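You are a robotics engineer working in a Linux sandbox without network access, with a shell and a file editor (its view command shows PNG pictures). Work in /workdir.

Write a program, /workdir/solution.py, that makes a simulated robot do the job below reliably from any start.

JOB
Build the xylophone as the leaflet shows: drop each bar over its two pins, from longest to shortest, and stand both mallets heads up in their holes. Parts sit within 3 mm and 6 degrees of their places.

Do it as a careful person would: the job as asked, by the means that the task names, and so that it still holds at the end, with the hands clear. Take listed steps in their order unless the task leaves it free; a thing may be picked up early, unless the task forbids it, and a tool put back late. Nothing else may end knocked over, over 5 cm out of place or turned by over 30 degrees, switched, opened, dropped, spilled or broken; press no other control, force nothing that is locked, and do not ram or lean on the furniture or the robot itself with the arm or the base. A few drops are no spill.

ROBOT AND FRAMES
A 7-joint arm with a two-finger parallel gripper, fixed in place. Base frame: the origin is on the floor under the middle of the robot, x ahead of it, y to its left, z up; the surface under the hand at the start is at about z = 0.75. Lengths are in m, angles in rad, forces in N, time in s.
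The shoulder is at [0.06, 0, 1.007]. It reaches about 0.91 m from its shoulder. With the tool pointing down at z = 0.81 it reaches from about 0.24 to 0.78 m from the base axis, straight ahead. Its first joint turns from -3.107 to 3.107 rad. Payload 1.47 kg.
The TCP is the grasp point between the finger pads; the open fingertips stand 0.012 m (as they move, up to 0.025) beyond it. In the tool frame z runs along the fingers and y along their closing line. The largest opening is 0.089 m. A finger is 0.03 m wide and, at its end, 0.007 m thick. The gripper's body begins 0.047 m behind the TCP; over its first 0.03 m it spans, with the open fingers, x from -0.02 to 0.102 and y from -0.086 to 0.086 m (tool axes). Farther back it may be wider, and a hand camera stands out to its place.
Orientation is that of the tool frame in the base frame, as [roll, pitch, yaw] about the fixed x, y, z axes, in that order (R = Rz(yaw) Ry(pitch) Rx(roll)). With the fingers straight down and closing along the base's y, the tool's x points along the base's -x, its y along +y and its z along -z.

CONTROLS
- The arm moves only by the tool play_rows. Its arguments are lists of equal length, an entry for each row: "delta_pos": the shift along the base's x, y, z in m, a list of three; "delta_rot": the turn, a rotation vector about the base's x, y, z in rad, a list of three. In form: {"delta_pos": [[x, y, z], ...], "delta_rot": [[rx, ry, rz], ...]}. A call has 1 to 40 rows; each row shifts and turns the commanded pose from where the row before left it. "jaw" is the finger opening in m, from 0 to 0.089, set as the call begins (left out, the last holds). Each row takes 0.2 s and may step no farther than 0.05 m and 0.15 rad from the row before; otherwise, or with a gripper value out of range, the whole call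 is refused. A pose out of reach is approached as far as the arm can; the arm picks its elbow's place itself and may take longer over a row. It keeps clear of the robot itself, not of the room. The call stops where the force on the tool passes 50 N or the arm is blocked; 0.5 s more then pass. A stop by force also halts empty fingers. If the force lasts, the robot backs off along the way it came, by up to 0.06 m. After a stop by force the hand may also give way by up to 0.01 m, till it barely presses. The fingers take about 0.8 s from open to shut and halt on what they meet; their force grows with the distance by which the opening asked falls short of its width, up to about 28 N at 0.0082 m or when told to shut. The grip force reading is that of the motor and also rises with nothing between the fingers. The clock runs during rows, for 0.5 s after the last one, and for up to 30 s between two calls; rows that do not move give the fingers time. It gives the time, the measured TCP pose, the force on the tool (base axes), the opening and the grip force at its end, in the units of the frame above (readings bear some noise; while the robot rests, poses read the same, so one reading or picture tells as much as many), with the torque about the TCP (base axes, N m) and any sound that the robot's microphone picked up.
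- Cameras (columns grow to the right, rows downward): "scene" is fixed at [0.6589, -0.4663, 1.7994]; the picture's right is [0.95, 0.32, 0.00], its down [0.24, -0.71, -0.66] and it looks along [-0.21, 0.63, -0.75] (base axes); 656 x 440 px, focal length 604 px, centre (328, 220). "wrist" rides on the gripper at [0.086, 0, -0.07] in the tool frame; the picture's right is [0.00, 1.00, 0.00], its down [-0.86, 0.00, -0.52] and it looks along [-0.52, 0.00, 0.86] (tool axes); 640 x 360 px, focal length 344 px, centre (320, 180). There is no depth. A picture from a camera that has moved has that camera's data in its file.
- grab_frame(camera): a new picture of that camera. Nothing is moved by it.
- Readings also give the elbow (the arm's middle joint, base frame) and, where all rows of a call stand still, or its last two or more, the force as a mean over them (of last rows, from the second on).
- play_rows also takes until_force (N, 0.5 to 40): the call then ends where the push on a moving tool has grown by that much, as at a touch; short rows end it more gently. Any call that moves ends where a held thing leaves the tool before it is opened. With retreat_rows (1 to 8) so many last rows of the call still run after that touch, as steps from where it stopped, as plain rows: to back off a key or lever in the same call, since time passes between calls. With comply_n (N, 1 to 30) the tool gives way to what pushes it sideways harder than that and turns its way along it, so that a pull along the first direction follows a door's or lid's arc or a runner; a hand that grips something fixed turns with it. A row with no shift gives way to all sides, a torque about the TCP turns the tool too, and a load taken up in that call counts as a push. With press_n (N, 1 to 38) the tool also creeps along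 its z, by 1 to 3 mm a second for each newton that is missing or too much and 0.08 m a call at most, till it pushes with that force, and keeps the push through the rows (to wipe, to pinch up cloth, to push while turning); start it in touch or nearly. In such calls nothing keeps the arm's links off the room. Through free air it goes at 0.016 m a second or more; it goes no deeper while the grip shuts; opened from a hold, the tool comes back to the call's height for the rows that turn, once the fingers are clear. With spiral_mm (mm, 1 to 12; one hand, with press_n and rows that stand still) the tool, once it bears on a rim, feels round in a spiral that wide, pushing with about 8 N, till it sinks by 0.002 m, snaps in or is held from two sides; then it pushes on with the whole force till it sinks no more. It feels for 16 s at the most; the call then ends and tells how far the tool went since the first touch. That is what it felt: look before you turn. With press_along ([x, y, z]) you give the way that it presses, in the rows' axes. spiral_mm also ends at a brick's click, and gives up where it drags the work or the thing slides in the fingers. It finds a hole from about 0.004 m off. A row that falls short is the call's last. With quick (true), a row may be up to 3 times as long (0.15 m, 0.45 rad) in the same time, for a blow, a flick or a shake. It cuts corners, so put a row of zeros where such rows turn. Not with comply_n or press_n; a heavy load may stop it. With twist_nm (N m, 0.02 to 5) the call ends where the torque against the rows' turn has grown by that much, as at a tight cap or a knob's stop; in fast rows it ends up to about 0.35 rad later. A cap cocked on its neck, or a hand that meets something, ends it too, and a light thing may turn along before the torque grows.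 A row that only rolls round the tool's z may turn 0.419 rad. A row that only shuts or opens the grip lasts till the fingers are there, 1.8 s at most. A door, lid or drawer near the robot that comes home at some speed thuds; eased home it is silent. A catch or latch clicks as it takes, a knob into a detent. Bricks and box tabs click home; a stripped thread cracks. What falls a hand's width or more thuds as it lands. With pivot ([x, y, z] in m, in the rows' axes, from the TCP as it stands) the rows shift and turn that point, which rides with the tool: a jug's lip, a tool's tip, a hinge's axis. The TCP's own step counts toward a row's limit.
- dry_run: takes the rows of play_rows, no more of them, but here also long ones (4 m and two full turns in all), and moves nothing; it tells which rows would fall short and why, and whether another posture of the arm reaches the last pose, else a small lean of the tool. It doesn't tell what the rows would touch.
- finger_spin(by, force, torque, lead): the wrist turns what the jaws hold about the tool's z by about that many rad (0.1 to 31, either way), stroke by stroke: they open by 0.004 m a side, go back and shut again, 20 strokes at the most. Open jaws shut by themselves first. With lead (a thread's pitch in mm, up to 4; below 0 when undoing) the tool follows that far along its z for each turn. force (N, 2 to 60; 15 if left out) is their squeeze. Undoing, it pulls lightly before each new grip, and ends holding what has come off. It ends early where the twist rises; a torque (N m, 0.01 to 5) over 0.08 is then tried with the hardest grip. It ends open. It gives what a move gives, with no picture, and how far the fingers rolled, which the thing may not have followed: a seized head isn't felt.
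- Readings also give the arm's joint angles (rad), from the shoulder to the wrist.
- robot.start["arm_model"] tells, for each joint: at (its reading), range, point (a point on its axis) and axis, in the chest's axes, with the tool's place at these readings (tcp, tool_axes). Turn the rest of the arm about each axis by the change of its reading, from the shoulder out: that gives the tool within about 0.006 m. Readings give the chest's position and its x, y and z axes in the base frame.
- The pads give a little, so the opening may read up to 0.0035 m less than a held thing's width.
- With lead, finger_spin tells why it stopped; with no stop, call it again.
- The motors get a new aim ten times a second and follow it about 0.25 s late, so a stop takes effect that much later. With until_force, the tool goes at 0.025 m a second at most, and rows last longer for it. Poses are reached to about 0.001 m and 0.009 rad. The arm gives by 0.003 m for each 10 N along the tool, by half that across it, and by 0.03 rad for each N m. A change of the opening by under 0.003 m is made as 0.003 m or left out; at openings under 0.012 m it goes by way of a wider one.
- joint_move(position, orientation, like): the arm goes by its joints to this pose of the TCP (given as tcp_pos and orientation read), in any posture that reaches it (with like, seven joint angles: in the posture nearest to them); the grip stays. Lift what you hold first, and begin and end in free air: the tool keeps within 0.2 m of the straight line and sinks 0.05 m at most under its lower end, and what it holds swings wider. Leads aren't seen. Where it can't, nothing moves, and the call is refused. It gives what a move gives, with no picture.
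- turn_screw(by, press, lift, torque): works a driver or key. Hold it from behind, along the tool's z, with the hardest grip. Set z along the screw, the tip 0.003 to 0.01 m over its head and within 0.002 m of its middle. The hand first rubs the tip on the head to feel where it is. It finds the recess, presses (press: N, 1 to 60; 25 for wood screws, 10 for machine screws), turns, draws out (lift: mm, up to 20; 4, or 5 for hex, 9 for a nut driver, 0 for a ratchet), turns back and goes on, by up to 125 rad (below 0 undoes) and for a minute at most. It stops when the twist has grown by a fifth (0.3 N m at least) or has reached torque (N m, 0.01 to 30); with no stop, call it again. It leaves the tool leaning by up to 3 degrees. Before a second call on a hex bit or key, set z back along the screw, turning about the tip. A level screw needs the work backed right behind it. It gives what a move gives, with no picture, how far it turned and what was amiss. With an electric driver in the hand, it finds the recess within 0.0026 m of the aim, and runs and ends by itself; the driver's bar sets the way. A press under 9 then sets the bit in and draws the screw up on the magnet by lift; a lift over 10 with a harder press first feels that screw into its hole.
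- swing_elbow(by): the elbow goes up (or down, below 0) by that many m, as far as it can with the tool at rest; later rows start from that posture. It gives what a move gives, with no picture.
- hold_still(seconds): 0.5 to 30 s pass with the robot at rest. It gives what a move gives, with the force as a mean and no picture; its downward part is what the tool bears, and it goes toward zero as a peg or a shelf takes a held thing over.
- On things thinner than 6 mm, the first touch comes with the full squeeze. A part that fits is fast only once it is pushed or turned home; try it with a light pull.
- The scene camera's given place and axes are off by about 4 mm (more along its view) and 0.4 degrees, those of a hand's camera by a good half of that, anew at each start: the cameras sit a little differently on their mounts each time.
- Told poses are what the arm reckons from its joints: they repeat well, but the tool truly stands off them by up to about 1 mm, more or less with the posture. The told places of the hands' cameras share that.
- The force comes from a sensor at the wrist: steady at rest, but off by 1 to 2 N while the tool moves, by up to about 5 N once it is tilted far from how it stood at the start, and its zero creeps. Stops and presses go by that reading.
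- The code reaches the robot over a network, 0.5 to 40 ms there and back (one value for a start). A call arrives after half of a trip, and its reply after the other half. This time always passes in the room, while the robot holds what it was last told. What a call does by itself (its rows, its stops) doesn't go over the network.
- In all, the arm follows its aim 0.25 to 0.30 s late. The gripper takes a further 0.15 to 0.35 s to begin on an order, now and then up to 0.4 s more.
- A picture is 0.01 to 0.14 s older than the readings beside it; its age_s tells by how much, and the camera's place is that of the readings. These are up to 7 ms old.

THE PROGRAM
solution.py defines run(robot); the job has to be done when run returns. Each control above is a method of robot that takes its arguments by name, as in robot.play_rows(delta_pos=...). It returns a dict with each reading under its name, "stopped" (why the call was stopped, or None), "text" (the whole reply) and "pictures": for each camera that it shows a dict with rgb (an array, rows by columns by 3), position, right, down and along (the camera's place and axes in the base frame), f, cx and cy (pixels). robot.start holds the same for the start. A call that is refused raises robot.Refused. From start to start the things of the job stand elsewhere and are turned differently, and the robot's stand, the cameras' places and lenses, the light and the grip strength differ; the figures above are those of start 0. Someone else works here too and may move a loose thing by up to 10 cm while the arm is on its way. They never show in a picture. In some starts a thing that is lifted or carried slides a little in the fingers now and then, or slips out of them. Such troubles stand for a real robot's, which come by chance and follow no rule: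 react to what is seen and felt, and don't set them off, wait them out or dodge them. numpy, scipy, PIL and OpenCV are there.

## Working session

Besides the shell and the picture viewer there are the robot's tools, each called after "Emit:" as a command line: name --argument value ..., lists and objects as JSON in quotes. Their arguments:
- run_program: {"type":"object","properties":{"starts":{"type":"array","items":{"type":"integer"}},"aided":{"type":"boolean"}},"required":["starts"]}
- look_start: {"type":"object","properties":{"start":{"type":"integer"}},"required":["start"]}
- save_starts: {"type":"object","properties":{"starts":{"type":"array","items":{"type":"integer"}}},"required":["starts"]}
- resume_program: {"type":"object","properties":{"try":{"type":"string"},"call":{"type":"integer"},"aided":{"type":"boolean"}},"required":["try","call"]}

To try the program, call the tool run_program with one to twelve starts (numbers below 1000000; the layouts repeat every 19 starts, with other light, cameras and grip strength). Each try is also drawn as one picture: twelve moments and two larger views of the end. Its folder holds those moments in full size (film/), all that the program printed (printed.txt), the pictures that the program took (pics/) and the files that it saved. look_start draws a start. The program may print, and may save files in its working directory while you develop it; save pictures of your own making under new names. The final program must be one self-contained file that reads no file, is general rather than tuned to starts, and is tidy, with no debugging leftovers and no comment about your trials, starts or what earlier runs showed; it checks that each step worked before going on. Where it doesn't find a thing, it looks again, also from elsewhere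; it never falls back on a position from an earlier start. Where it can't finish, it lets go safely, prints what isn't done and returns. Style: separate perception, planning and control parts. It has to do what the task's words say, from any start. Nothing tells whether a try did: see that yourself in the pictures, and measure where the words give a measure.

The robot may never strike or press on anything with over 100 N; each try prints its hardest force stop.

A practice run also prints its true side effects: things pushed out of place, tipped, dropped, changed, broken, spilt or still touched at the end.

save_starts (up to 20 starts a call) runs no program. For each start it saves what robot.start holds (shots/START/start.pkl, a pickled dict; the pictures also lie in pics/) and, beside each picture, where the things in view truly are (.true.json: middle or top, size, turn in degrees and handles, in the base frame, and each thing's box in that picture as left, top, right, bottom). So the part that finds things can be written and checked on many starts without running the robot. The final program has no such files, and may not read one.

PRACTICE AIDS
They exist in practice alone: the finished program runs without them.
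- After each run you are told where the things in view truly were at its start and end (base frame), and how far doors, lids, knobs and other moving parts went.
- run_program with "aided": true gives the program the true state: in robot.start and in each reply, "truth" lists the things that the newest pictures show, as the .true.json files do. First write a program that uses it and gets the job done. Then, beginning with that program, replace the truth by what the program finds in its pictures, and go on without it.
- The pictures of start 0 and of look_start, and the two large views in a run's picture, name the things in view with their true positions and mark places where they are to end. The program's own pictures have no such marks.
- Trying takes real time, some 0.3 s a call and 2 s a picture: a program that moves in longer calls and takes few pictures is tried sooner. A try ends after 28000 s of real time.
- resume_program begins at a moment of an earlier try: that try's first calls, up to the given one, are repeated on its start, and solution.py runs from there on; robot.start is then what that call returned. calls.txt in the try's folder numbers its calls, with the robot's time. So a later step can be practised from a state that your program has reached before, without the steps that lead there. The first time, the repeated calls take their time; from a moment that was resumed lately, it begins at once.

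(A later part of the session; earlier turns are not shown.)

```bash
cd /workdir && cat src/c_plan.py
```

```text
# =============================================================================
# Planning
# =============================================================================

SAFE_Z = 1.05           # the hand passes over everything on the table
CARRY_Z = 0.885         # a bar in the hand passes over the pins

# A way for the tool: poses up to free air, the pose and posture of a move by the joints, if any, poses from there on.
Way = namedtuple("Way", "kind before halt after")


def steps_through(start, poses, step=0.045):
    """Poses on straight lines through the given ones, no farther apart than a row may go."""
    steps = []
    for pose in poses:
        shift, rotation = pose.t - start.t, turn_vector(pose.R @ start.R.T)
        count = int(np.ceil(max(np.linalg.norm(shift) / step, np.linalg.norm(rotation) / 0.14) - 0.01))
        steps += [Pose(turn(share * rotation) @ start.R, start.t + share * shift)
                  for share in np.linspace(0, 1, count + 1)[1:]]
        start = pose if count else start
    return steps


class Reach:
    """The arm's kinematics: which poses it reaches, and by which way."""

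    STRETCH = 0.642         # from the shoulder to the wrist, a little short of a straight arm
    INNER = 0.6             # swings from place to place stay within this radius
    MAST = (-0.1025, 0.17)  # the post on the robot's own stand
    MAST_RADIUS, LINK_RADIUS, SHOULDER_RADIUS = 0.02, 0.045, 0.065
    ELBOW_SWINGS = (0.0, 0.12, -0.12, 0.16, 0.19)

    def __init__(self, start):
        model = start["arm_model"]
        self.at, self.range = np.array(model["at"]), np.array(model["range"])
        chest = Pose(np.transpose(start["chest axes"]), start["chest position"])
        self.points, self.axes = chest.place(model["point"]), unit(np.array(model["axis"]) @ chest.R.T)
        self.home = tool_pose(start)
        self.shoulder = self.points[0]
        self.heads = []     # those of the standing mallets, which the forearm has to pass
        self.solved = {}

    def bearing(self, point):
        return heading(point - self.shoulder)

    def radius(self, point):
        return np.linalg.norm((point - self.shoulder)[:2])

    def outward(self, point):
        return unit((point - self.shoulder) * (1, 1, 0))

    # ---- postures ----

    def forward(self, joints):
        """The tool's pose, and a point and the direction of each joint's axis."""
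        moved, points, axes = Pose(), [], []
        for point, axis, R in zip(self.points, self.axes, turn(self.axes * (joints - self.at)[:, None])):
            points.append(moved.place(point))
            axes.append(moved.R @ axis)
            moved = moved @ Pose(R, point - R @ point)
        return moved @ self.home, np.array(points), np.array(axes)

    def converge(self, joints, tool, aside=None):
        """The joint angles near these that give the tool's pose, or None.

        The elbow ends so far to the right of upright, or else where the least motion takes it.
        """
        for _ in range(25):
            pose, points, axes = self.forward(joints)
            jacobian = np.c_[np.cross(axes, pose.t - points), 0.3 * axes].T
            error = np.r_[tool.t - pose.t, 0.3 * turn_vector(tool.R @ pose.R.T)]
            if aside == 0:
                jacobian, error = np.vstack([jacobian, 0.3 * (np.arange(7) == 2)]), np.r_[error, -0.3 * joints[2]]
            elif aside:
                right = np.cross(self.outward(points[5]), Z)
                jacobian = np.vstack([jacobian, np.cross(axes, points[3] - points) @ right * (np.arange(7) < 3)])
                error = np.r_[error, aside - (points[3] - self.shoulder) @ right]
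            if np.linalg.norm(error) < 5e-4:
                return joints if np.linalg.norm(points[5] - points[1]) < self.STRETCH + 0.004 * (aside is None) else None
            step = jacobian.T @ np.linalg.solve(jacobian @ jacobian.T + 1e-4 * np.eye(len(error)), error)
            joints = joints + step / max(1, np.abs(step).max() / 0.5)
        return None

    def posture(self, tool, aside):
        """The joint angles for a pose with the elbow so far to the right of upright, or None."""
        bearing = self.bearing(backed_off(tool, 0.2).t)
        guess = (bearing - 5 * aside, 0.3 + 4 * abs(aside), 6 * aside, 1.7, 0, 1.1, wrap(bearing - tool_angles(tool.R)[0]))
        joints = self.converge(np.array(guess), tool, aside)
        return None if joints is None or abs(joints[4]) > 2.0 else np.r_[joints[:6], wrap(joints[6])]

    def joints(self, tool):
        """The joint angles for a pose, or None. The elbow is upright unless it has to give room."""
        key = np.round(np.r_[tool.t, tool.R.ravel(), len(self.heads)], 3).tobytes()
        if key not in self.solved:
            self.solved[key] = None
            for aside in self.ELBOW_SWINGS:
                joints = self.posture(tool, aside)
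                if joints is None and not aside:
                    break
                if joints is not None and self.ease(joints) >= 1:
                    self.solved[key] = joints
                    break
        return self.solved[key]

    def ease(self, joints):
        """How much room a posture leaves round the arm and in its joints: 1 is ample, 0 the least."""
        pose, points, _ = self.forward(joints)
        hand, radii = pose.place(Hand.BALLS[:, :3]), Hand.BALLS[:, 3]
        links = np.vstack([np.linspace(points[k], points[k + 2], 10) for k in (1, 3)] + [points[6]])
        trunk = np.vstack([np.linspace(at_z(self.shoulder, TABLE_Z), self.shoulder, 8), np.linspace(*points[1:3], 8)])
        to_mast = min(np.linalg.norm(links[:, :2] - self.MAST, axis=1).min() - self.LINK_RADIUS,
                      (np.linalg.norm(hand[:, :2] - self.MAST, axis=1) - radii).min()) - self.MAST_RADIUS
        to_trunk = (np.linalg.norm(hand - trunk[:, None], axis=2) - radii).min() - self.SHOULDER_RADIUS
        to_ends = min((joints - self.range[:, 0]).min(), (self.range[:, 1] - joints).min())
        aside = abs((points[3] - self.shoulder) @ np.cross(self.outward(points[5]), Z))
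        to_heads = min([np.linalg.norm(links - head, axis=1).min() for head in self.heads] + [1.0])
        return min((to_mast - 0.015) / 0.028, (to_trunk - 0.015) / 0.025, (to_heads - 0.07) / 0.025,
                   np.interp(to_ends, (-0.35, 0, 0.1), (-0.4, 0.3, 1)), (0.29 - aside) / 0.09)

    def strain(self, *tools):
        """A cost for the posture at these poses: the last joint near its end, the wrist or the elbow straight."""
        cost = 0.0
        for tool in tools:
            joints = self.joints(tool)
            if joints is None:
                return np.inf
            cost = max(cost, 0.1 * abs(joints[6]) + 3 * ramp(abs(joints[6]), 2.4, 3.1)
                       + 2 * ramp(joints[5], 0.35, 0.1) + ramp(joints[3], 0.85, 0.65))
        return cost

    def best(self, options):
        """Of (cost, poses to reach, plan) options, the plan with the least cost and strain."""
        best, least = None, np.inf
        for cost, tools, plan in sorted(options, key=lambda option: option[0]):
            if cost >= least:
                break
            total = cost + self.strain(*tools)
            if total < least:
                best, least = plan, total
        return best

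    # ---- ways ----

    def raised(self, tool, z):
        """The pose lifted to at least z, and shifted as far as the arm needs for that."""
        lifted, out = tool.shifted(max(0.0, z - tool.t[2]) * Z), self.outward(tool.t)
        if self.joints(lifted) is not None:
            return lifted
        ways = [-out] if self.radius(tool.t) > 0.55 else [out, np.cross(out, Z), -out, np.cross(Z, out)]
        shifted = (lifted.shifted(by * way) for by in np.arange(0.015, 0.25, 0.015) for way in ways)
        return next((pose for pose in shifted if self.joints(pose) is not None), lifted)

    def climb(self, tool, z):
        """Poses from this one up to z, as straight as the arm allows."""
        count = int(np.ceil(max(0.0, z - tool.t[2]) / 0.09))
        return [tool] + [self.raised(tool, height) for height in np.linspace(tool.t[2], z, count + 1)[1:]]

    def route(self, start, twist, goal, z):
        """Poses from start to goal: up to z, round the base without overturning the last joint, down."""
        if np.linalg.norm((goal.t - start.t)[:2]) + 0.1 * np.linalg.norm(start.offset(goal)[3:]) < 0.01:
            return steps_through(start, [goal])
        up, down = self.climb(start, z), self.climb(goal, z)[::-1]
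        first, last = (np.r_[self.bearing(pose.t), min(self.INNER, self.radius(pose.t)), pose.t[2], tool_angles(pose.R)]
                       for pose in (up[-1], down[0]))
        goal_joints = self.joints(goal)
        goal_twist = wrap(last[0] - last[3]) if goal_joints is None else goal_joints[6]
        yaw = first[3] + last[0] - first[0] - (goal_twist - twist)
        last[3] = yaw + wrap(last[3] - yaw)
        change = np.abs(last - first)
        count = 1 + int(max((self.INNER * change[0] + change[1] + change[2]) / 0.04, change[3:].sum() / 0.13))
        swing = [Pose(tool_axes(*angles), at_z(self.shoulder + radius * turn(bearing * Z)[:, 0], height))
                 for bearing, radius, height, *angles in np.linspace(first, last, count + 1)]
        if change[0] + change[3:].sum() < 0.6:
            swing = steps_through(up[-1], down[:1])[:-1]
        return steps_through(start, up + [self.raised(pose, z) for pose in swing] + down)

    def trouble(self, joints, poses):
        """A cost for following the poses from this posture; it is infinite where the arm would fall short."""
        cost, ease = 0.0, self.ease(joints)
        least = min(-0.3, ease - 0.1)
        for pose in poses:
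            before, joints = joints, self.converge(joints, pose)
            ease = -np.inf if joints is None else self.ease(joints)
            if ease < least:
                return np.inf
            cost += max(0.0, 1 - ease) ** 2 + ramp(np.abs(joints - before).max(), 0.4, 0.9)
        return cost + 4 * max(0.0, 1 - ease)

    def way(self, start, joints, goal, z, onward, barred):
        """The easiest way to the goal and the poses onward from it that isn't of a barred kind, or None.

        If need be, it halts in free air to swing the elbow.
        """
        direct, onward = self.route(start, joints[6], goal, z), steps_through(goal, onward, 0.025)
        best, least = Way(None, [], None, direct), self.trouble(joints, direct + onward) - 1.0
        ahead = np.clip(self.bearing(start.t), -1.4, 1.4)
        front = Pose(tool_axes(ahead), at_z(self.shoulder + 0.42 * turn(ahead * Z)[:, 0], SAFE_Z))
        for detour, (stop, halt, extra) in enumerate(((start, start, 0), (front, front, 1), (front, goal, 6), (start, goal, 8))):
            if least <= extra:
                break
            stop, halt = self.raised(stop, SAFE_Z), self.raised(halt, SAFE_Z)
            before = self.route(start, joints[6], stop, SAFE_Z)
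            cost = extra + self.trouble(joints, before)
            for aside in self.ELBOW_SWINGS:
                posture = self.posture(halt, aside) if cost < least and (detour, aside) not in barred else None
                if posture is not None and self.ease(posture) >= 1:
                    after = self.route(halt, posture[6], goal, z)
                    total = cost + self.trouble(posture, after + onward)
                    if total < least:
                        best, least = Way((detour, aside), before, (halt, posture), after), total
        return best if least < np.inf else None

    def swing(self, joints, tool, posture):
        """(Pose, posture) stops for a move by the joints, so that the tool keeps its height on the way."""
        stops = []
        for between in np.linspace(joints, posture, 2 + int(np.abs(posture - joints).max() / 0.8))[1:-1]:
            pose, points, axes = self.forward(between)
            lift = np.cross(axes, pose.t - points)[:, 2]
            between = between + lift * max(0.0, SAFE_Z - pose.t[2]) / (lift @ lift)
            stops.append((self.forward(between)[0], between))
        return stops + [(tool, posture)]


def tool_pose(reading):
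    return Pose(Rotation.from_euler("xyz", reading["orientation"]).as_matrix(), reading["tcp_pos"])


def looking_at(target, yaw, pitch, distance, aside=0.0):
    """The tool pose from which the wrist camera sees the target at that distance."""
    axes = tool_axes(yaw, pitch)
    return Pose(axes, target - axes @ Hand.CAMERA.place((aside, -0.13 * distance, distance)))


def look_pose(reach, target, distance, aside=0.0, lowest=0.0):
    """A reachable pose that looks down on the target, with the TCP no lower than `lowest`."""
    pitches = (0.35, 0.5, 0.65, 0.8, 0.95, 0.1, -0.15) if reach.radius(target) > 0.34 else (0.1, -0.15, 0.35)
    for swing, pitch in itertools.product((0, 0.6, 1.2), pitches):
        for farther in np.arange(0, 0.3, 0.02):
            tool = looking_at(target, reach.bearing(target) + swing, pitch, distance + farther, aside)
            if tool.t[2] >= lowest:
                break
        if reach.radius(tool.t) > 0.23 and reach.joints(tool) is not None:
            return tool
    return None


def plan_order(reach, frame):
    """The slots in the leaflet's order; of the sockets the far one comes first, to be out of the way."""
    return SLOTS[:len(BARS)] + sorted(SLOTS[len(BARS):], key=lambda slot: -reach.radius(frame.place(slot.pose.t)))


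def hand_points(jaw):
    """Points on the fingers, and on the rest of the hand."""
    return (np.vstack([box.points(0.008) for box in Hand.fingers(jaw)]),
            np.vstack([box.points(0.02) for box in Hand.BODY]))


def clearance(points, obstacles):
    return min([box.distance(points).min() for box in obstacles] + [0.1])


def near(obstacles, point, within):
    return [box for box in obstacles if box.distance(point) < within]


Grasp = namedtuple("Grasp", "tool jaw depth")      # depth: how far the fingertips go down the part's sides
APPROACH, LEAST_DEPTH = 0.05, 0.004


def backed_off(tool, by=APPROACH):
    return tool.shifted(-by * tool.R[:, 2])


def fingertips(tool):
    return tool.place(Hand.tip(0.0) * Z)


def grasp_options(candidates, obstacles, shunned):
    """Turns (cost, grasp) candidates into options; they cost more if tight, or within a shunned (point, radius)."""
    points = {}
    for cost, grasp in candidates:
        if grasp.jaw not in points:
            points[grasp.jaw] = hand_points(grasp.jaw)
        fingers, body = (np.vstack([grasp.tool.place(part), backed_off(grasp.tool).place(part)])
                         for part in points[grasp.jaw])
        room = clearance(fingers, near(obstacles, grasp.tool.t, 0.07))
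        body_room = min(clearance(body, obstacles), body[:, 2].min() - LYING_Z - 0.012)
        if room > -0.001 and body_room > 0.002:
            again = sum(np.linalg.norm((fingertips(grasp.tool) - point)[:2]) < radius for point, radius in shunned)
            yield (cost + 4 * ramp(room, 0.003, -0.001) + 2 * ramp(body_room, 0.015, 0.002) + 3 * again,
                   (grasp.tool, backed_off(grasp.tool)), grasp)


def sunk(axes, point, floor, jaw, depth, normal):
    """The tool over a point, its fingertips `depth` past it but above the floor; and the depth left."""
    corners = np.array([(x, 0, Hand.tip(0.0)) for x in (-0.015, 0.015)]) @ axes.T
    way, slope = axes[:, 2], -axes[:, 2] @ normal
    full = (depth + (corners @ normal).min()) / slope
    allowed = min(full, (floor - min(Hand.lowest(Pose(axes, point), gap) for gap in (jaw, jaw / 2))) / way[2])
    return Pose(axes, point + allowed * way), depth - (full - allowed) * slope


def plan_bar_grasp(reach, bar, pose, obstacles, shunned, twists):
    """Across the bar near its middle, square to it unless reach or room forbid that.

    With a twist the closing fingers turn the bar on the spot.
    """
    floor = solids_at(bar, pose)[0].points(1.0)[:, 2].min() + 0.0008
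    candidates = []
    for flip, twist in itertools.product((0, np.pi), twists):
        lying = pose.nudged(np.r_[0, 0, 0, 0, 0, flip])
        roll = np.arcsin(lying.R[2, 1])
        if abs(roll) < 0.07:        # less than a picture tells
            lying = lying.nudged(np.r_[0, 0, 0, -roll, 0, 0])
        skews = [0.0] + ([-roll * share for share in (0.35, 0.7, 1.0)] if abs(roll) > 0.15 else [-0.15, 0.15])
        for skew, pitch, along, gap in itertools.product(
                skews, (0, 0.15, 0.3, 0.42, 0.54, 0.66, -0.2), (-0.008, -0.019, -0.03, -0.045, 0.005, 0.018, 0.03),
                (0.012, 0.005)):
            axes = lying.R @ turn(skew * X) @ tool_axes(twist, pitch)
            width = (bar.WIDTH * np.cos(skew) + bar.THICKNESS * abs(np.sin(skew))) / np.cos(twist)
            jaw = round(width + 0.03 * abs(np.tan(twist)) + gap, 4)
            centre = lying.place((along, -bar.THICKNESS / 2 * np.tan(skew), 0))
            tool, depth = sunk(axes, centre, floor, jaw, 0.011, lying.R @ turn(skew * X)[:, 2])
            if depth > LEAST_DEPTH:
                candidates.append((2 * abs(pitch) + 40 * abs(along + 0.008) + 3 * (skew != 0) + 4 * abs(skew) + 3 * abs(twist)
                                   + 300 * (0.011 - depth) + 0.3 * (gap < 0.01), Grasp(tool, jaw, depth)))
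    return reach.best(grasp_options(candidates, near(obstacles, pose.t, 0.25), shunned))


def plan_mallet_grasp(reach, pose, obstacles, shunned, any_way):
    """Mid-shaft with the hand leaning over the head, so that it leans as far the other way at the socket.

    Taken any way, the mallet is only fit to be laid elsewhere.
    """
    floor = max(pose.place(MALLET.HEAD)[2] - MALLET.HEAD_RADIUS - 0.003, TABLE_Z + 0.0005)
    lying = Pose(axes_along(pose.R[:, 0]), pose.t)
    yaws, pitches = ((0, np.pi), (0, 0.25, -0.25, 0.5)) if any_way else ((0,), (0.8, 0.7, 0.6, 0.9))
    candidates = []
    for spin, yaw, pitch, from_tip, jaw in itertools.product(
            (0, -0.2, 0.2, -0.4, 0.4), yaws, pitches, (0.1, 0.09, 0.11, 0.08), (0.026, 0.018)):
        spun = lying.nudged(np.r_[0, 0, 0, spin, 0, 0])
        pinched = lying.place(-(from_tip - 0.015 * (not any_way)) * X)
        tool, depth = sunk(spun.R @ tool_axes(yaw, pitch), pinched, floor, jaw, 0.015, spun.R[:, 2])
        margin = 1.0 if any_way else Hand.view_margin(tool.local(pose.t))
        if depth > LEAST_DEPTH and margin > Hand.LEAST_MARGIN + 0.02:
            candidates.append((3 * abs(spin) + 4 * abs(pitch - pitches[0]) + 30 * abs(from_tip - 0.1) + 0.3 * (jaw < 0.02)
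                               + 2 * ramp(margin, 0.17, 0.07) + 200 * (0.015 - depth), Grasp(tool, jaw, depth)))
    return reach.best(grasp_options(candidates, near(obstacles, pose.t, 0.35), shunned))


def plan_grasp(reach, model, pose, obstacles, shunned):
    if model is MALLET:
        return (plan_mallet_grasp(reach, pose, obstacles, shunned, any_way=False)
                or plan_mallet_grasp(reach, pose, obstacles, shunned, any_way=True))
    return (plan_bar_grasp(reach, model, pose, obstacles, shunned, twists=(0,))
            or plan_bar_grasp(reach, model, pose, obstacles, shunned, twists=(-0.3, 0.3, -0.6, 0.6)))


def squared(model, in_hand):
    """A part's pose in the hand once the pads have centred it and turned it square to them."""
    centre = model.solids[0].pose.t
    square = Pose(axes_along(in_hand.R[:, 0] * (1, 0, 1), -Z))
    return square.shifted(in_hand.place(centre) * (1, 0, 1) - square.place(centre))


# Where an insertion is tried, from the measured place.
TRIAL_OFFSETS = 0.0012 * np.array([0 * X, 0 * X, X, -X, Y, -Y, 0 * X])


def plan_bar_place(reach, seat, in_hand, obstacles):
    """Which way round the bar goes down: the seat's pose for it."""
    body = hand_points(Bar.WIDTH)[1]
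    options = []
    for goal in (seat, seat.nudged(np.r_[0, 0, 0, 0, 0, np.pi])):
        tool = goal @ in_hand.inverse()
        room = clearance(tool.place(body), obstacles)
        if room > 0:
            options.append((3 * ramp(room, 0.01, 0), (tool, tool.shifted(0.035 * Z)), goal))
    return reach.best(options)


def release_height(tool, seat):
    """How far over its seat a bar is let go, so that the fingers stay out of the narrow gaps."""
    return np.clip(seat.t[2] - 0.003 - Hand.lowest(tool, Bar.WIDTH), 0, 0.013)


def plan_mallet_place(reach, stand, in_hand, obstacles):
    """From which side the hand stands the mallet up: the stand's pose for it.

    The hand stays on the robot's side of the socket, where the room is known to be free.
    """
    points = np.vstack(hand_points(0.03))
    options = []
    for spin in np.radians(np.arange(0, 360, 10)):
        goal = stand.nudged(np.r_[0, 0, 0, spin, 0, 0])
        tool = goal @ in_hand.inverse()
        away = backed_off(tool, 0.07)
        sweep = [pose.shifted(up * Z) for pose in (tool, away) for up in (0, 0.04, 0.08, 0.12)]
        room = min(clearance(pose.place(points), obstacles) for pose in sweep)
        leaning_out = -unit(tool.R[:, 2] * (1, 1, 0)) @ reach.outward(stand.t)
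        if room > 0.003:
            options.append((3 * ramp(room, 0.02, 0.003) + 5 * ramp(leaning_out, -0.4, 0.6),
                            (tool, away, tool.shifted(0.1 * Z)), goal))
    return reach.best(options)


def plan_righting(reach, head, lean):
    """The tool pose at which the fingertips close on a mallet's head along its lean."""
    options = []
    for side, pitch, roll in itertools.product((-1, 1), (0, 0.25, -0.25, 0.5, -0.5), (0, 0.2, -0.2, 0.35, -0.35)):
        axes = tool_axes(heading(lean) + side * np.pi / 2, pitch, roll)
        tool = Pose(axes, head - (Hand.tip(0.03) - 0.005) * axes[:, 2])
        options.append((abs(pitch) + 3 * abs(roll), (tool, backed_off(tool, 0.03)), tool))
    return reach.best(options)


def plan_place(reach, model, place, in_hand, obstacles):
    return (plan_mallet_place if model is MALLET else plan_bar_place)(reach, place, in_hand, obstacles)


def plan_lay_down(reach, places, middle, obstacles):
    """The tool pose that lays a part, whose middle is at that pose in the hand, where it is easy to take."""
    points = np.vstack(hand_points(0.045))
    options = []
    for place, flip in itertools.product(places, (0, np.pi)):
        lying = place.nudged(np.r_[0, 0, Bar.THICKNESS, 0, 0, flip])
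        tool = lying @ middle.inverse()
        handy = (0.3 < reach.radius(place.t) < 0.66 and reach.bearing(place.t) < 1.9
                 and lying.R[:, 0] @ reach.outward(place.t) > -0.3)
        if handy and clearance(tool.place(points), obstacles) > 0.005:
            options.append((5 * abs(reach.radius(place.t) - 0.47), (tool, tool.shifted(0.1 * Z)), tool))
    return reach.best(options)
```

```bash
cd /workdir && cat src/d_ctl.py; cat dev/x_chaos.py dev/build.py dev/lib.py dev/ed.py
```

```text
# =============================================================================
# Control
# =============================================================================

class Setback(Exception):
    """A step didn't work out; it may be tried again."""


class Arm:
    """Moves the tool and takes pictures; keeps track of the commanded pose and of the load."""

    def __init__(self, robot):
        self.robot, self.reading = robot, robot.start
        self.setbacks = (Setback, robot.Refused, np.linalg.LinAlgError)
        self.reach = Reach(robot.start)
        self.aim = self.pose
        self.mount_error = Pose()
        self.load = None        # the model of what the fingers hold
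        self.in_hand = Pose()   # its pose in the tool frame

    @property
    def pose(self):
        return tool_pose(self.reading)

    @property
    def jaw(self):
        return self.reading["grip_width"]

    @property
    def joints(self):
        return np.array(self.reading["joint angles"])

    @property
    def load_pose(self):
        return self.pose @ self.in_hand

    @load_pose.setter
    def load_pose(self, pose):
        self.in_hand = self.pose.inverse() @ pose

    def load_solids(self):
        return solids_at(self.load, self.load_pose) if self.load else []

    def tool_for(self, load_pose):
        return load_pose @ self.in_hand.inverse()

    def check_load(self):
        if self.load is not None and self.jaw < 0.5 * self.load.GRIP_WIDTH:
            self.load = None
            raise Setback("it slipped out of the fingers")

    def scene_view(self):
        return View(self.robot.grab_frame(camera="scene")["pictures"]["scene"])

    def wrist_view(self):
        """A picture from the hand, once that has come to rest."""
        self.reading = self.robot.hold_still(seconds=0.5)
        self.check_load()
        fingers = [box.grown(0.001).at(self.pose) for box in Hand.fingers(self.jaw)]
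        return View(self.robot.grab_frame(camera="wrist")["pictures"]["wrist"], fingers, self.mount_error)

    def play(self, poses, step=0.045, **options):
        """Goes through the poses in straight lines; tells whether it got to the last one."""
        steps = steps_through(self.aim, poses, step)
        for first in range(0, len(steps), 40):
            rows = list(zip([self.aim] + steps[first:], steps[first:first + 40]))
            self.reading = self.robot.play_rows(delta_pos=[(new.t - old.t).tolist() for old, new in rows],
                                                delta_rot=[turn_vector(new.R @ old.R.T).tolist() for old, new in rows],
                                                **options)
            self.aim = rows[-1][1]
            arrived = not self.reading["stopped"] and self.settles()
            # Each move lands a little off its aim, so the readings only slowly correct the book-keeping.
            self.aim = self.aim.nudged(0.15 * self.aim.offset(self.pose)) if arrived else self.pose
            self.check_load()
            if not arrived:
                return False
        return True

    def settles(self):
        """Whether the tool is at its aim, or gets there in a moment."""
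        def there():
            lag = self.aim.offset(self.pose)
            return np.linalg.norm(lag[:3]) < 0.003 and np.linalg.norm(lag[3:]) < 0.03

        if not there():
            self.reading = self.robot.hold_still(seconds=0.5)
        return there()

    def move(self, *poses, **options):
        if not self.play(poses, **options):
            raise Setback(f"the arm fell short ({self.reading['stopped'] or 'out of reach'})")

    def travel(self, goal, z, onward=(), **options):
        """To the goal by way of height z, with the elbow where the way and the moves onward need it."""
        barred = []
        while len(barred) < 4:
            way = self.reach.way(self.aim, self.joints, goal, z, onward, barred)
            if way is None:
                break
            self.move(*way.before, **options)
            if way.halt is None or self.swing(*way.halt):
                return self.move(*way.after, **options)
            barred.append(way.kind)
        raise Setback("the arm finds no way there")

    def swing(self, tool, posture):
        """Goes by the joints to a pose and posture; tells whether the robot found a way."""
        note("elbow", self.joints, posture)
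        for pose, joints in self.reach.swing(self.joints, tool, posture):
            try:
                self.reading = self.robot.joint_move(position=pose.t.tolist(), like=joints.tolist(),
                                                     orientation=Rotation.from_matrix(pose.R).as_euler("xyz").tolist())
            except self.robot.Refused:
                note("refused")
                return False
            self.aim = self.pose
            self.check_load()
        return True

    def feel(self, *poses, force=3.0, step=0.0015):
        """Goes slowly through the poses; tells whether a touch stopped it."""
        return not self.play(poses, step, until_force=force)

    def rise(self, z):
        self.play(self.reach.climb(self.aim, z))

    def set_jaw(self, jaw):
        self.reading = self.robot.play_rows(delta_pos=[[0, 0, 0]], delta_rot=[[0, 0, 0]], jaw=jaw)

    def grip(self, model, pose):
        """Shuts the fingers on a part that lies at this pose."""
        self.set_jaw(0.0)
        if not 0.6 * model.GRIP_WIDTH < self.jaw < model.GRIP_WIDTH + 0.006:
            raise Setback(f"the fingers shut at {self.jaw:.3f} m")
        self.load, self.in_hand = model, squared(model, self.pose.inverse() @ pose)

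    def release(self, gap):
        self.load = None
        self.set_jaw(min(Hand.OPEN, self.jaw + gap))




# ---- experiment: drops at random moments of a carry ----
class _Chaos:
    def __init__(s, robot):
        s._r = robot; s.start = robot.start; s.Refused = robot.Refused; s.last = robot.start
        s.g = np.random.default_rng(int(abs(np.sum(robot.start["pictures"]["scene"]["position"])) * 1e6)); s.drops = 0; s.shut = False; s.streak = 0
    def __getattr__(s, name): return getattr(s._r, name)
    def play_rows(s, **kw):
        if "jaw" in kw: s.shut = kw["jaw"] == 0
        rows = len(kw["delta_pos"]); w = s.last["grip_width"]
        if s.shut and w > .008 and rows >= 8 and "until_force" not in kw and "jaw" not in kw and np.linalg.norm(np.sum(kw["delta_pos"], 0)) > .1:
            if s.streak < 2 and s.g.random() < (.45 if w > .02 else .6):
                s.streak += 1
                k = int(s.g.integers(1, rows - 2))
                r = s._r.play_rows(delta_pos=kw["delta_pos"][:k], delta_rot=kw["delta_rot"][:k])
                note("CHAOS drop", k, rows, r["tcp_pos"])
                s._r.play_rows(delta_pos=kw["delta_pos"][k:], delta_rot=kw["delta_rot"][k:], jaw=w + .012)
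                s.last = s._r.play_rows(delta_pos=[[0, 0, 0]], delta_rot=[[0, 0, 0]], jaw=0.0)
                return s.last
            s.streak = 0
        s.last = s._r.play_rows(**kw)
        return s.last
_run0 = run
def run(robot): _run0(_Chaos(robot))
import glob,sys,re
src=''.join(open(f).read() for f in sorted(glob.glob('/workdir/src/[a-e]_*.py')))
if '--exp' in sys.argv: src+=open(sys.argv[-1]).read()
if '--log' in sys.argv or '--exp' in sys.argv: src+=open('/workdir/dev/devtail.py').read()
else: src=re.sub(r'^ *note\(.*\n','',src,flags=re.M)
open('/workdir/solution.py','w').write(src); compile(src,'s','exec'); print(len(src.split('\n')),'lines')
import glob, pickle, json, sys, os, time
src=''.join(open(f).read() for f in sorted(glob.glob('/workdir/src/[a-e]_*.py')))
import re; src=re.sub(r'^( *)note\(.*',r'\1pass',src,flags=re.M) if not os.environ.get('NOTES') else src
exec(compile(src,'sol','exec'),globals())
np.set_printoptions(precision=4,suppress=True,linewidth=170,legacy='1.25')
def toolpose(r): return Pose(Rotation.from_euler('xyz',r['orientation']).as_matrix(),r['tcp_pos'])
def logviews(path,mount=Pose()):
    out=[]
    for tag,r,st in pickle.load(open(path,'rb')):
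        if 'wrist' in r['pictures']:
            out.append(View(r['pictures']['wrist'],[b.grown(0.001).at(toolpose(st)) for b in Hand.fingers(st['grip_width'])],mount)); out[-1].tool=toolpose(st)
    return out
def draw(view,items,sc=2):
    im=cv2.resize(view.image[:,:,::-1].astype(np.uint8),None,fx=sc,fy=sc,interpolation=cv2.INTER_CUBIC)
    for model,pose in items:
        m=match_edges(view,model,pose,2)
        for p,ok in zip(view.project(pose.place(m.point)),m.found&(abs(m.miss)<1)):
            cv2.circle(im,tuple(np.round((p+.5)*sc-.5).astype(int).tolist()),1,(0,255,0) if ok else (0,0,255),-1)
    return im
def rd(d): return {k:round(float(v),2) for k,v in sorted(d.items())}
def desc(p): return f'{p.t} yaw {np.degrees(heading(p.R[:,0])):.2f} tilt {np.degrees(p.tilt):.2f}'
def truth(s,cam='scene'): return json.load(open(f'/workdir/shots/{s}/pics/000_{cam}.true.json'))['things']
def start(s): return pickle.load(open(f'/workdir/shots/{s}/start.pkl','rb'))
def note(*a): pass
class Run:
    def __init__(s,prefix):
        s.dir=glob.glob(f'/workdir/runs/{prefix}')[0]; s.start,s.log=pickle.load(open(s.dir+'/log.pkl','rb'))
        s.files=[f for f in sorted(glob.glob(s.dir+'/pics/*.png'),key=lambda f:int(os.path.basename(f).split('_')[0])) if not os.path.basename(f).startswith('000')]
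        s.pics=[]; last=s.start
        for n,kw,r in s.log:
            if n=='grab_frame': s.pics.append((kw['camera'],r['pictures'][kw['camera']],last))
            elif isinstance(r,dict) and 'tcp_pos' in r: last=r
        assert len(s.files)==len(s.pics),(len(s.files),len(s.pics))
    def view(s,p,mount=Pose()):
        cam,pic,r=s.pics[p-1]; pic=dict(pic,rgb=cv2.imread(s.files[p-1])[:,:,::-1])
        if cam=='scene': return View(pic)
        v=View(pic,[b.grown(0.001).at(toolpose(r)) for b in Hand.fingers(r['grip_width'])],mount); v.tool=toolpose(r); return v
    def calibrated(s,first=3):
        fr=None
        v=s.view(first-1); g=frame_guesses(v,v.camera.t+v.camera.R[:,2]*(.77-v.camera.t[2])/v.camera.R[2,2],.4,[]); fits=[fit_frame(x,[v]) for x in g]
        fr=max(fits,key=lambda f:support(FRAME,f,[v])['all'])
        views=[s.view(k) for k in range(first,first+4)]
        s.frame,s.mount,s.q=calibrate_mount(fr,views); return [s.view(k,s.mount) for k in range(first,first+4)]
def sub(f,*pairs):
    s=open('/workdir/src/'+f).read()
    for a,b in zip(pairs[::2],pairs[1::2]):
        assert s.count(a)==1,(f,s.count(a),a)
        s=s.replace(a,b)
    open('/workdir/src/'+f,'w').write(s)
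def between(f,a,b):
    s=open('/workdir/src/'+f).read(); i=s.index(a); return s[i:s.index(b,i)]
```

```bash
cd /workdir && cat src/e_job.py
```

```text
# =============================================================================
# The job
# =============================================================================

ATTEMPTS = 6


class Workshop:
    """Finds the frame and the loose parts, and remembers where they were last seen."""

    def __init__(self, arm):
        self.arm, self.reach = arm, arm.reach
        self.frame = None
        self.loose_bars = {}
        self.filled = []
        self.finds = []     # the places at which parts have lain

    def set_filled(self, slots):
        self.filled = slots
        self.reach.heads = [(self.frame @ slot.pose).place(MALLET.HEAD) for slot in slots if slot.model is MALLET]

    @property
    def travel_z(self):
        tall = self.arm.load is MALLET or any(slot.model is MALLET for slot in self.filled)
        return SAFE_Z if tall else CARRY_Z

    @property
    def low_z(self):
        """The least height for a close look."""
        return max(CARRY_Z, self.travel_z - 0.08)

    def built(self, frame=None):
        """The solids of the bars and mallets that are in their places."""
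        return [box for slot in self.filled for box in solids_at(slot.model, (frame or self.frame) @ slot.pose)]

    def obstacles(self):
        return (solids_at(FRAME, self.frame) + self.built()
                + [box for bar, pose in self.loose_bars.items() for box in solids_at(bar, pose)])

    def view_from(self, tool):
        """The wrist camera's view from a pose, or None if the arm doesn't get there."""
        if tool is None:
            return None
        load = self.arm.load
        try:
            self.arm.travel(tool, max(self.travel_z, min(SAFE_Z, tool.t[2])), **({} if load else {"jaw": Hand.OPEN}))
        except self.arm.setbacks:
            if load is not self.arm.load:
                raise
            return None
        return self.arm.wrist_view()

    def survey(self, targets):
        """Looks at each target from a safe height; yields the target and the view."""
        seen = []
        for target in targets:
            if all(np.linalg.norm(target - other) > 0.05 for other in seen):
                seen.append(target)
                view = self.view_from(look_pose(self.reach, target, 0.3, lowest=SAFE_Z))
                if view is not None:
                    yield target, view

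    def all_around(self, bearing, radii=(0.42, 0.68)):
        """Targets that cover what the arm can reach, from a bearing outward."""
        for swing, radius in itertools.product((0, 0.45, -0.45, 0.9, -0.9, 1.35, -1.35), radii):
            if abs(bearing + swing) < 2.6:
                yield at_z(self.reach.shoulder + radius * turn((bearing + swing) * Z)[:, 0], LYING_Z)

    # ---- the frame ----

    def frame_in(self, view, centre, radius, least):
        """The frame's pose, if at least that share of its outline is to be seen."""
        guesses = ([self.frame] if self.frame else []) + frame_guesses(view, centre, radius, self.filled)
        fits = [fit_frame(guess, [view.behind(self.built(guess))]) for guess in guesses]
        shares = [support(FRAME, pose, [view.behind(self.built(pose))])["all"] for pose in fits]
        note("frame", np.array(shares))
        return fits[int(np.argmax(shares))] if max(shares, default=0) > least else None

    def frame_hints(self):
        """Where to look for the frame: where it was, where the scene camera shows it, all around."""
        if self.frame is not None:
            yield self.frame.t
        for target in self.all_around(0.6):
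            pose = self.frame_in(self.arm.scene_view(), self.reach.shoulder, 0.9, 0.4)
            if pose is not None:
                yield pose.t
            yield target

    def find_frame(self):
        for target, view in self.survey(self.frame_hints()):
            pose = self.frame_in(view.behind(self.arm.load_solids()), target, 0.4, 0.62)
            if pose is not None:
                self.frame = pose
                return
        raise Setback("the frame isn't to be seen")

    def frame_views(self, lowest, distance):
        """Views of the frame with the hand turned three ways."""
        for swing, pitch in ((1.5, 0), (0, 0.5), (-1.5, 0)):
            target = self.frame.place(0.045 * Z)
            tool = looking_at(target, self.reach.bearing(target) + swing, pitch, distance)
            view = self.view_from(self.reach.raised(tool, lowest))
            if view is not None:
                yield view

    def calibrate(self):
        """Learns how the wrist camera sits on its mount."""
        views = [*self.frame_views(CARRY_Z, 0.26), *itertools.islice(self.frame_views(CARRY_Z - 0.01, 0.17), 1)]
        frame, mount_error, shares = calibrate_mount(self.frame, views)
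        note("calibrated", frame, Pose().offset(mount_error), shares)
        if len(shares) < 3 or min(shares) < 0.45:
            raise Setback("the views of the frame don't agree")
        self.frame, self.arm.mount_error = frame, mount_error

    def track_frame(self, view, hidden=()):
        """Refines the frame's pose from a near view; tells whether it still stands there."""
        pose = follow_frame(self.frame, view.behind([*self.built(), *hidden]))
        note("track", pose and self.frame.offset(pose), support(FRAME, pose or self.frame, [view.behind([*self.built(), *hidden])]))
        self.frame = pose or self.frame
        return pose is not None

    def around(self, slot, view):
        """The view with the block and the other mallet in the way of the slot's part."""
        others = [box for other in self.filled if other is not slot and other.model is MALLET
                  for box in solids_at(MALLET, self.frame @ other.pose)]
        return view.behind([FRAME.screens[0].at(self.frame), *others], 0)

    def sits(self, slot, view):
        """Whether the view shows the slot's part in its place."""
        return shows_in_place(self.around(slot, view), slot.model, self.frame @ slot.pose)

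    def missing(self, slots):
        """Those of the slots whose parts aren't seen in their places from any side."""
        self.find_frame()
        for view in self.frame_views(SAFE_Z, 0.38):
            self.track_frame(view)
            slots = [slot for slot in slots if not self.sits(slot, view)]
            if not slots:
                break
        return slots

    def leans(self):
        """For each standing mallet, how far its head is off upright."""
        middle = self.frame.place((FRAME.SOCKET_X, 0, 0.1))
        views = [self.view_from(look_pose(self.reach, middle, 0.24, aside, SAFE_Z)) for aside in (0.08, -0.08)]
        views = [view for view in views if view and self.track_frame(view)]
        if not views:
            raise Setback("the mallets aren't to be seen")
        return [(slot, lean_of([self.around(slot, view) for view in views], self.frame @ slot.pose))
                for slot in self.filled if slot.model is MALLET]

    # ---- loose parts ----

    def part_hints(self, model, last_seen):
        """Where to look for a part: where it was, where the scene camera shows its like, all around."""
        yield from (at_z(point, LYING_Z) for point in last_seen)
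        for others in (self.finds[-2:], [self.frame.place(FRAME.PIN_TOP * Z)]):
            yield from self.scene_hints(model) + others
        yield from self.finds + [pose.t for pose in self.loose_bars.values()]
        yield from self.all_around(self.reach.bearing(self.frame.t))

    def scene_hints(self, model):
        """Where the scene camera seems to show a part. Of two mallets, the one by the sockets has to go first."""
        scene, centre = self.arm.scene_view(), at_z(self.frame.t, LYING_Z)
        if model is not MALLET:
            return [pose.t for pose in bar_guesses(scene, model, centre, 0.65)[:2]]
        places = [pose.place(MALLET.MIDDLE) for pose in mallet_guesses(scene, centre, 0.65, 0.003)[:3]]
        loose = len(SLOTS) - len(self.filled)
        return sorted(places[:loose], key=lambda place: -self.frame.local(place)[0]) + places[loose:]

    def locate(self, model, last_seen):
        """The exact pose of a loose part. The hand goes low only where the part is known to be."""
        known = self.loose_bars.pop(model, None)
        pose = known and self.measure(model, known.t, self.low_z)
        if pose:
            return pose
        for target, view in self.survey(self.part_hints(model, last_seen + ([known.t] if known else []))):
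            for lead in leads(view, model, target)[:2]:
                rough = self.measure(model, lead, SAFE_Z)
                if rough:
                    return self.measure(model, rough.place(model.MIDDLE), self.low_z) or rough
        raise Setback("it isn't to be seen")

    def measure(self, model, target, lowest):
        """The part's pose if two views of the place show it; other bars there are noted."""
        views = [self.view_from(look_pose(self.reach, target, 0.24, aside, lowest)) for aside in (0.05, -0.05)]
        if None in views:
            return None
        if model is MALLET:
            pose = mallet_from_two_views(views, target)
        else:
            found = bars_from_two_views(views, target, set(BARS) - {slot.model for slot in self.filled})
            pose = found.pop(model, None)
            self.loose_bars.update(found)
        note("measure", model.name, target, lowest, pose)
        return pose


class Builder:
    """Takes the parts one by one to their places and checks each."""

    def __init__(self, robot):
        self.arm = Arm(robot)
        self.reach = self.arm.reach
        self.shop = Workshop(self.arm)
        self.last_seen = []     # where the part of this step has been
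        self.shunned = []       # (point, radius) of the places where it has been reached for
        self.taken_at = None    # the tool pose at which it was last gripped
        self.brought = False    # whether it has been over its place

    def build(self):
        """Fills the slots in their order, then looks the work over and mends it."""
        shop = self.shop
        if not self.persist("finding the frame", self.get_ready):
            return
        for _ in range(2):
            for slot in plan_order(self.reach, shop.frame):
                if slot not in shop.filled and not self.persist(slot.name, self.fill, slot):
                    return
            self.persist("looking it over", self.look_over)
            if len(shop.filled) == len(SLOTS):
                self.persist("setting the mallets upright", self.right_mallets)
                return

    def persist(self, name, step, *arguments):
        """Tries a step till it works; tells whether it did."""
        self.last_seen, self.shunned, self.taken_at, self.brought = [], [], None, False
        for _ in range(ATTEMPTS):
            try:
                step(*arguments)
                print(f"{name}: done")
                return True
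            except self.arm.setbacks as setback:
                print(f"{name}: {setback}")
                if self.taken_at:
                    self.last_seen.insert(0, self.arm.pose.t)
                self.free_hand()
        return False

    def get_ready(self):
        self.shop.find_frame()
        self.shop.calibrate()

    def look_over(self):
        missing = self.shop.missing(self.shop.filled)
        self.shop.set_filled([slot for slot in self.shop.filled if slot not in missing])

    def fill(self, slot):
        """Fetches the slot's part and puts it in, unless an earlier attempt has left it there."""
        shop = self.shop
        if not self.brought or shop.missing([slot]):
            self.brought = False
            pose = shop.locate(slot.model, self.last_seen)
            if not is_at(slot.model, pose, shop.frame @ slot.pose):
                self.take(slot.model, pose)
                (self.stand_mallet if slot.model is MALLET else self.lay_bar)(slot)
        shop.set_filled(shop.filled + [slot])

    # ---- taking and putting down ----

    def take(self, model, pose):
        """Grips a loose part and lifts it."""
        arm, shop = self.arm, self.shop
        self.last_seen = [pose.place(model.MIDDLE)]
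        shop.finds += self.last_seen
        for _ in range(3):
            grasp = plan_grasp(self.reach, model, pose, shop.obstacles(), self.shunned)
            if grasp is None:
                raise Setback("there is no way to grip it")
            note("grasp", model.name, pose, np.degrees(tool_angles(grasp.tool.R)), grasp.jaw, grasp.tool.t, grasp.depth)
            arm.travel(backed_off(grasp.tool), shop.travel_z, [grasp.tool], jaw=grasp.jaw)
            now = still_there(arm.wrist_view(), model, pose)
            if now is None:
                raise Setback("it has been moved")
            if self.reach_down(now @ pose.inverse() @ grasp.tool, grasp.depth):
                self.taken_at = arm.aim
                arm.grip(model, now)
                note("gripped", arm.jaw, now.offset(arm.load_pose))
                return arm.move(arm.aim.shifted(0.02 * Z), step=0.01)
        raise Setback("the fingers meet something beside it")

    def reach_down(self, tool, depth):
        """Brings the open fingers down beside a part; tells whether they got deep enough to grip it."""
        arm = self.arm
        self.shunned.append((fingertips(tool), 0.009))
        if not (arm.feel(backed_off(tool, 0.02), step=0.005) or arm.feel(tool, step=0.002)):
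            return True
        note("touched", arm.pose.local(tool.t))
        if depth - arm.pose.local(tool.t)[2] > LEAST_DEPTH - 0.001:
            arm.move(arm.aim.shifted(0.0005 * Z))
            return True
        self.shunned.append((fingertips(tool), 0.035))
        arm.move(backed_off(tool))
        return False

    def free_hand(self):
        """Lays down what the hand holds, and takes the hand up."""
        arm = self.arm
        for attempt in range(3):
            try:
                if arm.load:
                    self.lay_down(self.bare_spot() if attempt == 0 else None)
                elif arm.pose.t[2] < CARRY_Z:
                    arm.release(0.005)
                arm.rise(self.shop.travel_z)
                return
            except arm.setbacks as setback:
                print(f"putting down: {setback}")

    def bare_spot(self):
        """A tool pose that lays the load on bare table, or None."""
        arm, shop = self.arm, self.shop
        middle = arm.in_hand.nudged(np.r_[arm.load.MIDDLE, 0, 0, 0])
        for target, view in shop.survey(shop.all_around(self.reach.bearing(self.taken_at.t), (0.48,))):
            tool = plan_lay_down(self.reach, bare_places(view.behind(arm.load_solids(), 0.005), target),
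                                 middle, shop.obstacles())
            if tool is not None:
                return tool
        return None

    def lay_down(self, tool):
        """Lowers the load at that tool pose, or else where it was taken, till it touches; lets go."""
        arm, tool = self.arm, tool or self.taken_at
        arm.travel(tool.shifted((0.1 if arm.load is MALLET else 0.05) * Z), self.shop.travel_z, [tool])
        arm.feel(tool.shifted(-0.008 * Z), force=2.5, step=0.003)
        arm.release(0.012)
        self.last_seen = [tool.t]

    def see_load(self):
        """Measures how the load sits in the fingers; gives the view."""
        arm = self.arm
        view = arm.wrist_view()
        held = held_part(view, arm.load, arm.load_pose, arm.pose)
        if held is None:
            raise Setback("it has shifted too far in the fingers")
        note("held", arm.load_pose.offset(held), support(arm.load, held, [view]))
        arm.load_pose = held
        return view

    def line_up(self, slot, height):
        """Brings the load that high over its slot and looks at both; gives the pose that it is to have."""
        arm, shop = self.arm, self.shop
        for _ in range(3):
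            goal = plan_place(self.reach, slot.model, shop.frame @ slot.pose, arm.in_hand, shop.obstacles())
            if goal is None:
                raise Setback("its place is out of reach")
            note("place", np.degrees(tool_angles(arm.tool_for(goal).R)))
            place, hover = shop.frame.inverse() @ goal, arm.tool_for(goal).shifted(height * Z)
            step = arm.aim.offset(hover)
            if np.linalg.norm(step[:3]) > 0.025 or np.linalg.norm(step[3:]) > 0.3:
                arm.travel(self.reach.raised(hover, shop.travel_z), shop.travel_z, [hover, arm.tool_for(goal)])
            self.brought = True
            if arm.feel(hover, force=6, step=0.005):
                note("touched on the way down", arm.pose.t - hover.t)
                arm.move(arm.aim.shifted(0.012 * Z))
            if shop.track_frame(self.see_load(), arm.load_solids()):
                return shop.frame @ place
            shop.find_frame()
        raise Setback("the frame isn't where it was seen")

    # ---- bars ----

    def lay_bar(self, slot):
        arm, shop = self.arm, self.shop
        if abs(arm.jaw - Bar.WIDTH) > 0.0012:
            raise Setback("it sits askew in the fingers")
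        if not any(self.thread_bar(slot, offset) for offset in TRIAL_OFFSETS):
            raise Setback("it doesn't go over its pins")
        arm.release(0.005)
        arm.move(arm.aim.shifted(0.02 * Z), step=0.01)
        arm.rise(arm.aim.t[2] + 0.06)
        view = arm.wrist_view()
        shop.track_frame(view, solids_at(slot.model, shop.frame @ slot.pose))
        if not shop.sits(slot, view):
            raise Setback("it doesn't lie on its seat")

    def thread_bar(self, slot, offset):
        """Lowers the bar over its pins; tells whether both have gone into the holes."""
        arm, pins = self.arm, FRAME.PIN_TOP - FRAME.FELT_TOP
        seat = self.line_up(slot, pins + 0.012)
        tool = arm.tool_for(seat).shifted(offset)
        end = tool.shifted(release_height(tool, seat) * Z)
        arm.feel(tool.shifted((pins + 0.005) * Z), end, force=4)
        note("lowered", arm.pose.t - end.t, end.t[2] - tool.t[2], arm.reading["contact_force"])
        if arm.pose.t[2] - end.t[2] < 0.003:
            held = held_part(arm.wrist_view(), arm.load, arm.load_pose, arm.pose)
            note("down", held and arm.load_pose.offset(held))
            if held is None or held.tilt < 0.1:
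                return True
        arm.move(tool.shifted((pins + 0.012) * Z), step=0.01)
        return False

    # ---- mallets ----

    def stand_mallet(self, slot):
        arm, shop = self.arm, self.shop
        if Hand.view_margin(arm.in_hand.t) < Hand.LEAST_MARGIN:
            raise Setback("it has to be laid down and taken anew")
        if not any(self.sink_mallet(slot, 0.6 * offset) for offset in TRIAL_OFFSETS):
            raise Setback("it doesn't go into its hole")
        arm.release(0.02)
        arm.move(backed_off(arm.aim, 0.07), step=0.015)
        view = arm.wrist_view()
        shop.track_frame(view, solids_at(MALLET, shop.frame @ slot.pose))
        arm.rise(SAFE_Z)
        if not shop.sits(slot, view):
            raise Setback("it doesn't stand in its hole")

    def sink_mallet(self, slot, offset):
        """Lowers the mallet into its socket; tells whether it is well inside."""
        arm = self.arm
        stand = self.touch_block(self.line_up(slot, SOCKET.DEPTH + 0.012))
        tool = arm.tool_for(stand).shifted(offset)
        arm.move(arm.aim.shifted(0.004 * Z), tool.shifted((SOCKET.DEPTH + 0.004) * Z), step=0.005)
        arm.feel(tool.shifted(0.006 * Z), force=8)
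        if arm.pose.t[2] - tool.t[2] < 0.008:
            arm.feel(tool.shifted(-0.004 * Z), force=4, step=0.001)
        note("lowered", arm.pose.t - tool.t, arm.reading["contact_force"])
        if arm.pose.t[2] - tool.t[2] < SOCKET.DEPTH / 2:
            return True
        arm.move(tool.shifted((SOCKET.DEPTH + 0.012) * Z), step=0.01)
        return False

    def touch_block(self, stand):
        """Rests the tip beside the socket, where one picture shows just how far apart they are.

        Gives the pose of the mallet in that socket.
        """
        arm, rim = self.arm, stand.t + SOCKET.DEPTH * Z
        across = unit(arm.tool_for(stand).R[:, 1] * (1, 1, 0))
        outward = rim - self.shop.frame.place(FRAME.SOCKET_X * X)
        beside = arm.tool_for(stand).shifted(np.copysign(0.014, across @ outward) * across + SOCKET.DEPTH * Z)
        if not arm.feel(beside.shifted(0.009 * Z), step=0.004):
            if not arm.feel(beside.shifted(-0.01 * Z), step=0.001):
                raise Setback("its tip doesn't meet the block")
        note("probe", arm.pose.t - beside.t)
        view = arm.wrist_view()
        held = held_part(view, MALLET, arm.load_pose, arm.pose)
        note("at the touch", held and arm.load_pose.offset(held))
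        note("by the touch", arm.load_pose.offset(with_tip_at_height(held or arm.load_pose, view, rim[2], arm.pose)))
        arm.load_pose = with_tip_at_height(held or arm.load_pose, view, rim[2], arm.pose)
        return stand.shifted(socket_centre(view.behind(arm.load_solids(), 0), rim) - rim)

    def right_mallets(self):
        """Brings a mallet that leans in its socket upright, by closing the fingers round its head."""
        arm, shop = self.arm, self.shop
        for _ in range(3):
            slot, lean = max(shop.leans(), key=lambda entry: np.linalg.norm(entry[1]))
            if np.linalg.norm(lean) < 0.003:
                return
            tool = plan_righting(self.reach, (shop.frame @ slot.pose).place(MALLET.HEAD), lean)
            if tool is None:
                break
            arm.travel(backed_off(tool, 0.03), SAFE_Z, [tool], jaw=0.046)
            if not arm.feel(tool):
                arm.set_jaw(2 * MALLET.HEAD_RADIUS + 0.001)
                arm.set_jaw(0.036)
            arm.move(backed_off(tool, 0.03), step=0.01)
            arm.rise(SAFE_Z)
        print("A mallet leans a little in its hole.")


def run(robot):
    builder = Builder(robot)
    try:
        builder.build()
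    except Exception as error:
        note(__import__("traceback").format_exc())
        print(f"Stopped by an error: {error!r}")
    builder.free_hand()
    undone = [slot.name for slot in SLOTS if slot not in builder.shop.filled]
    print("Not done: " + ", ".join(undone) if undone else "The xylophone is built.")
```

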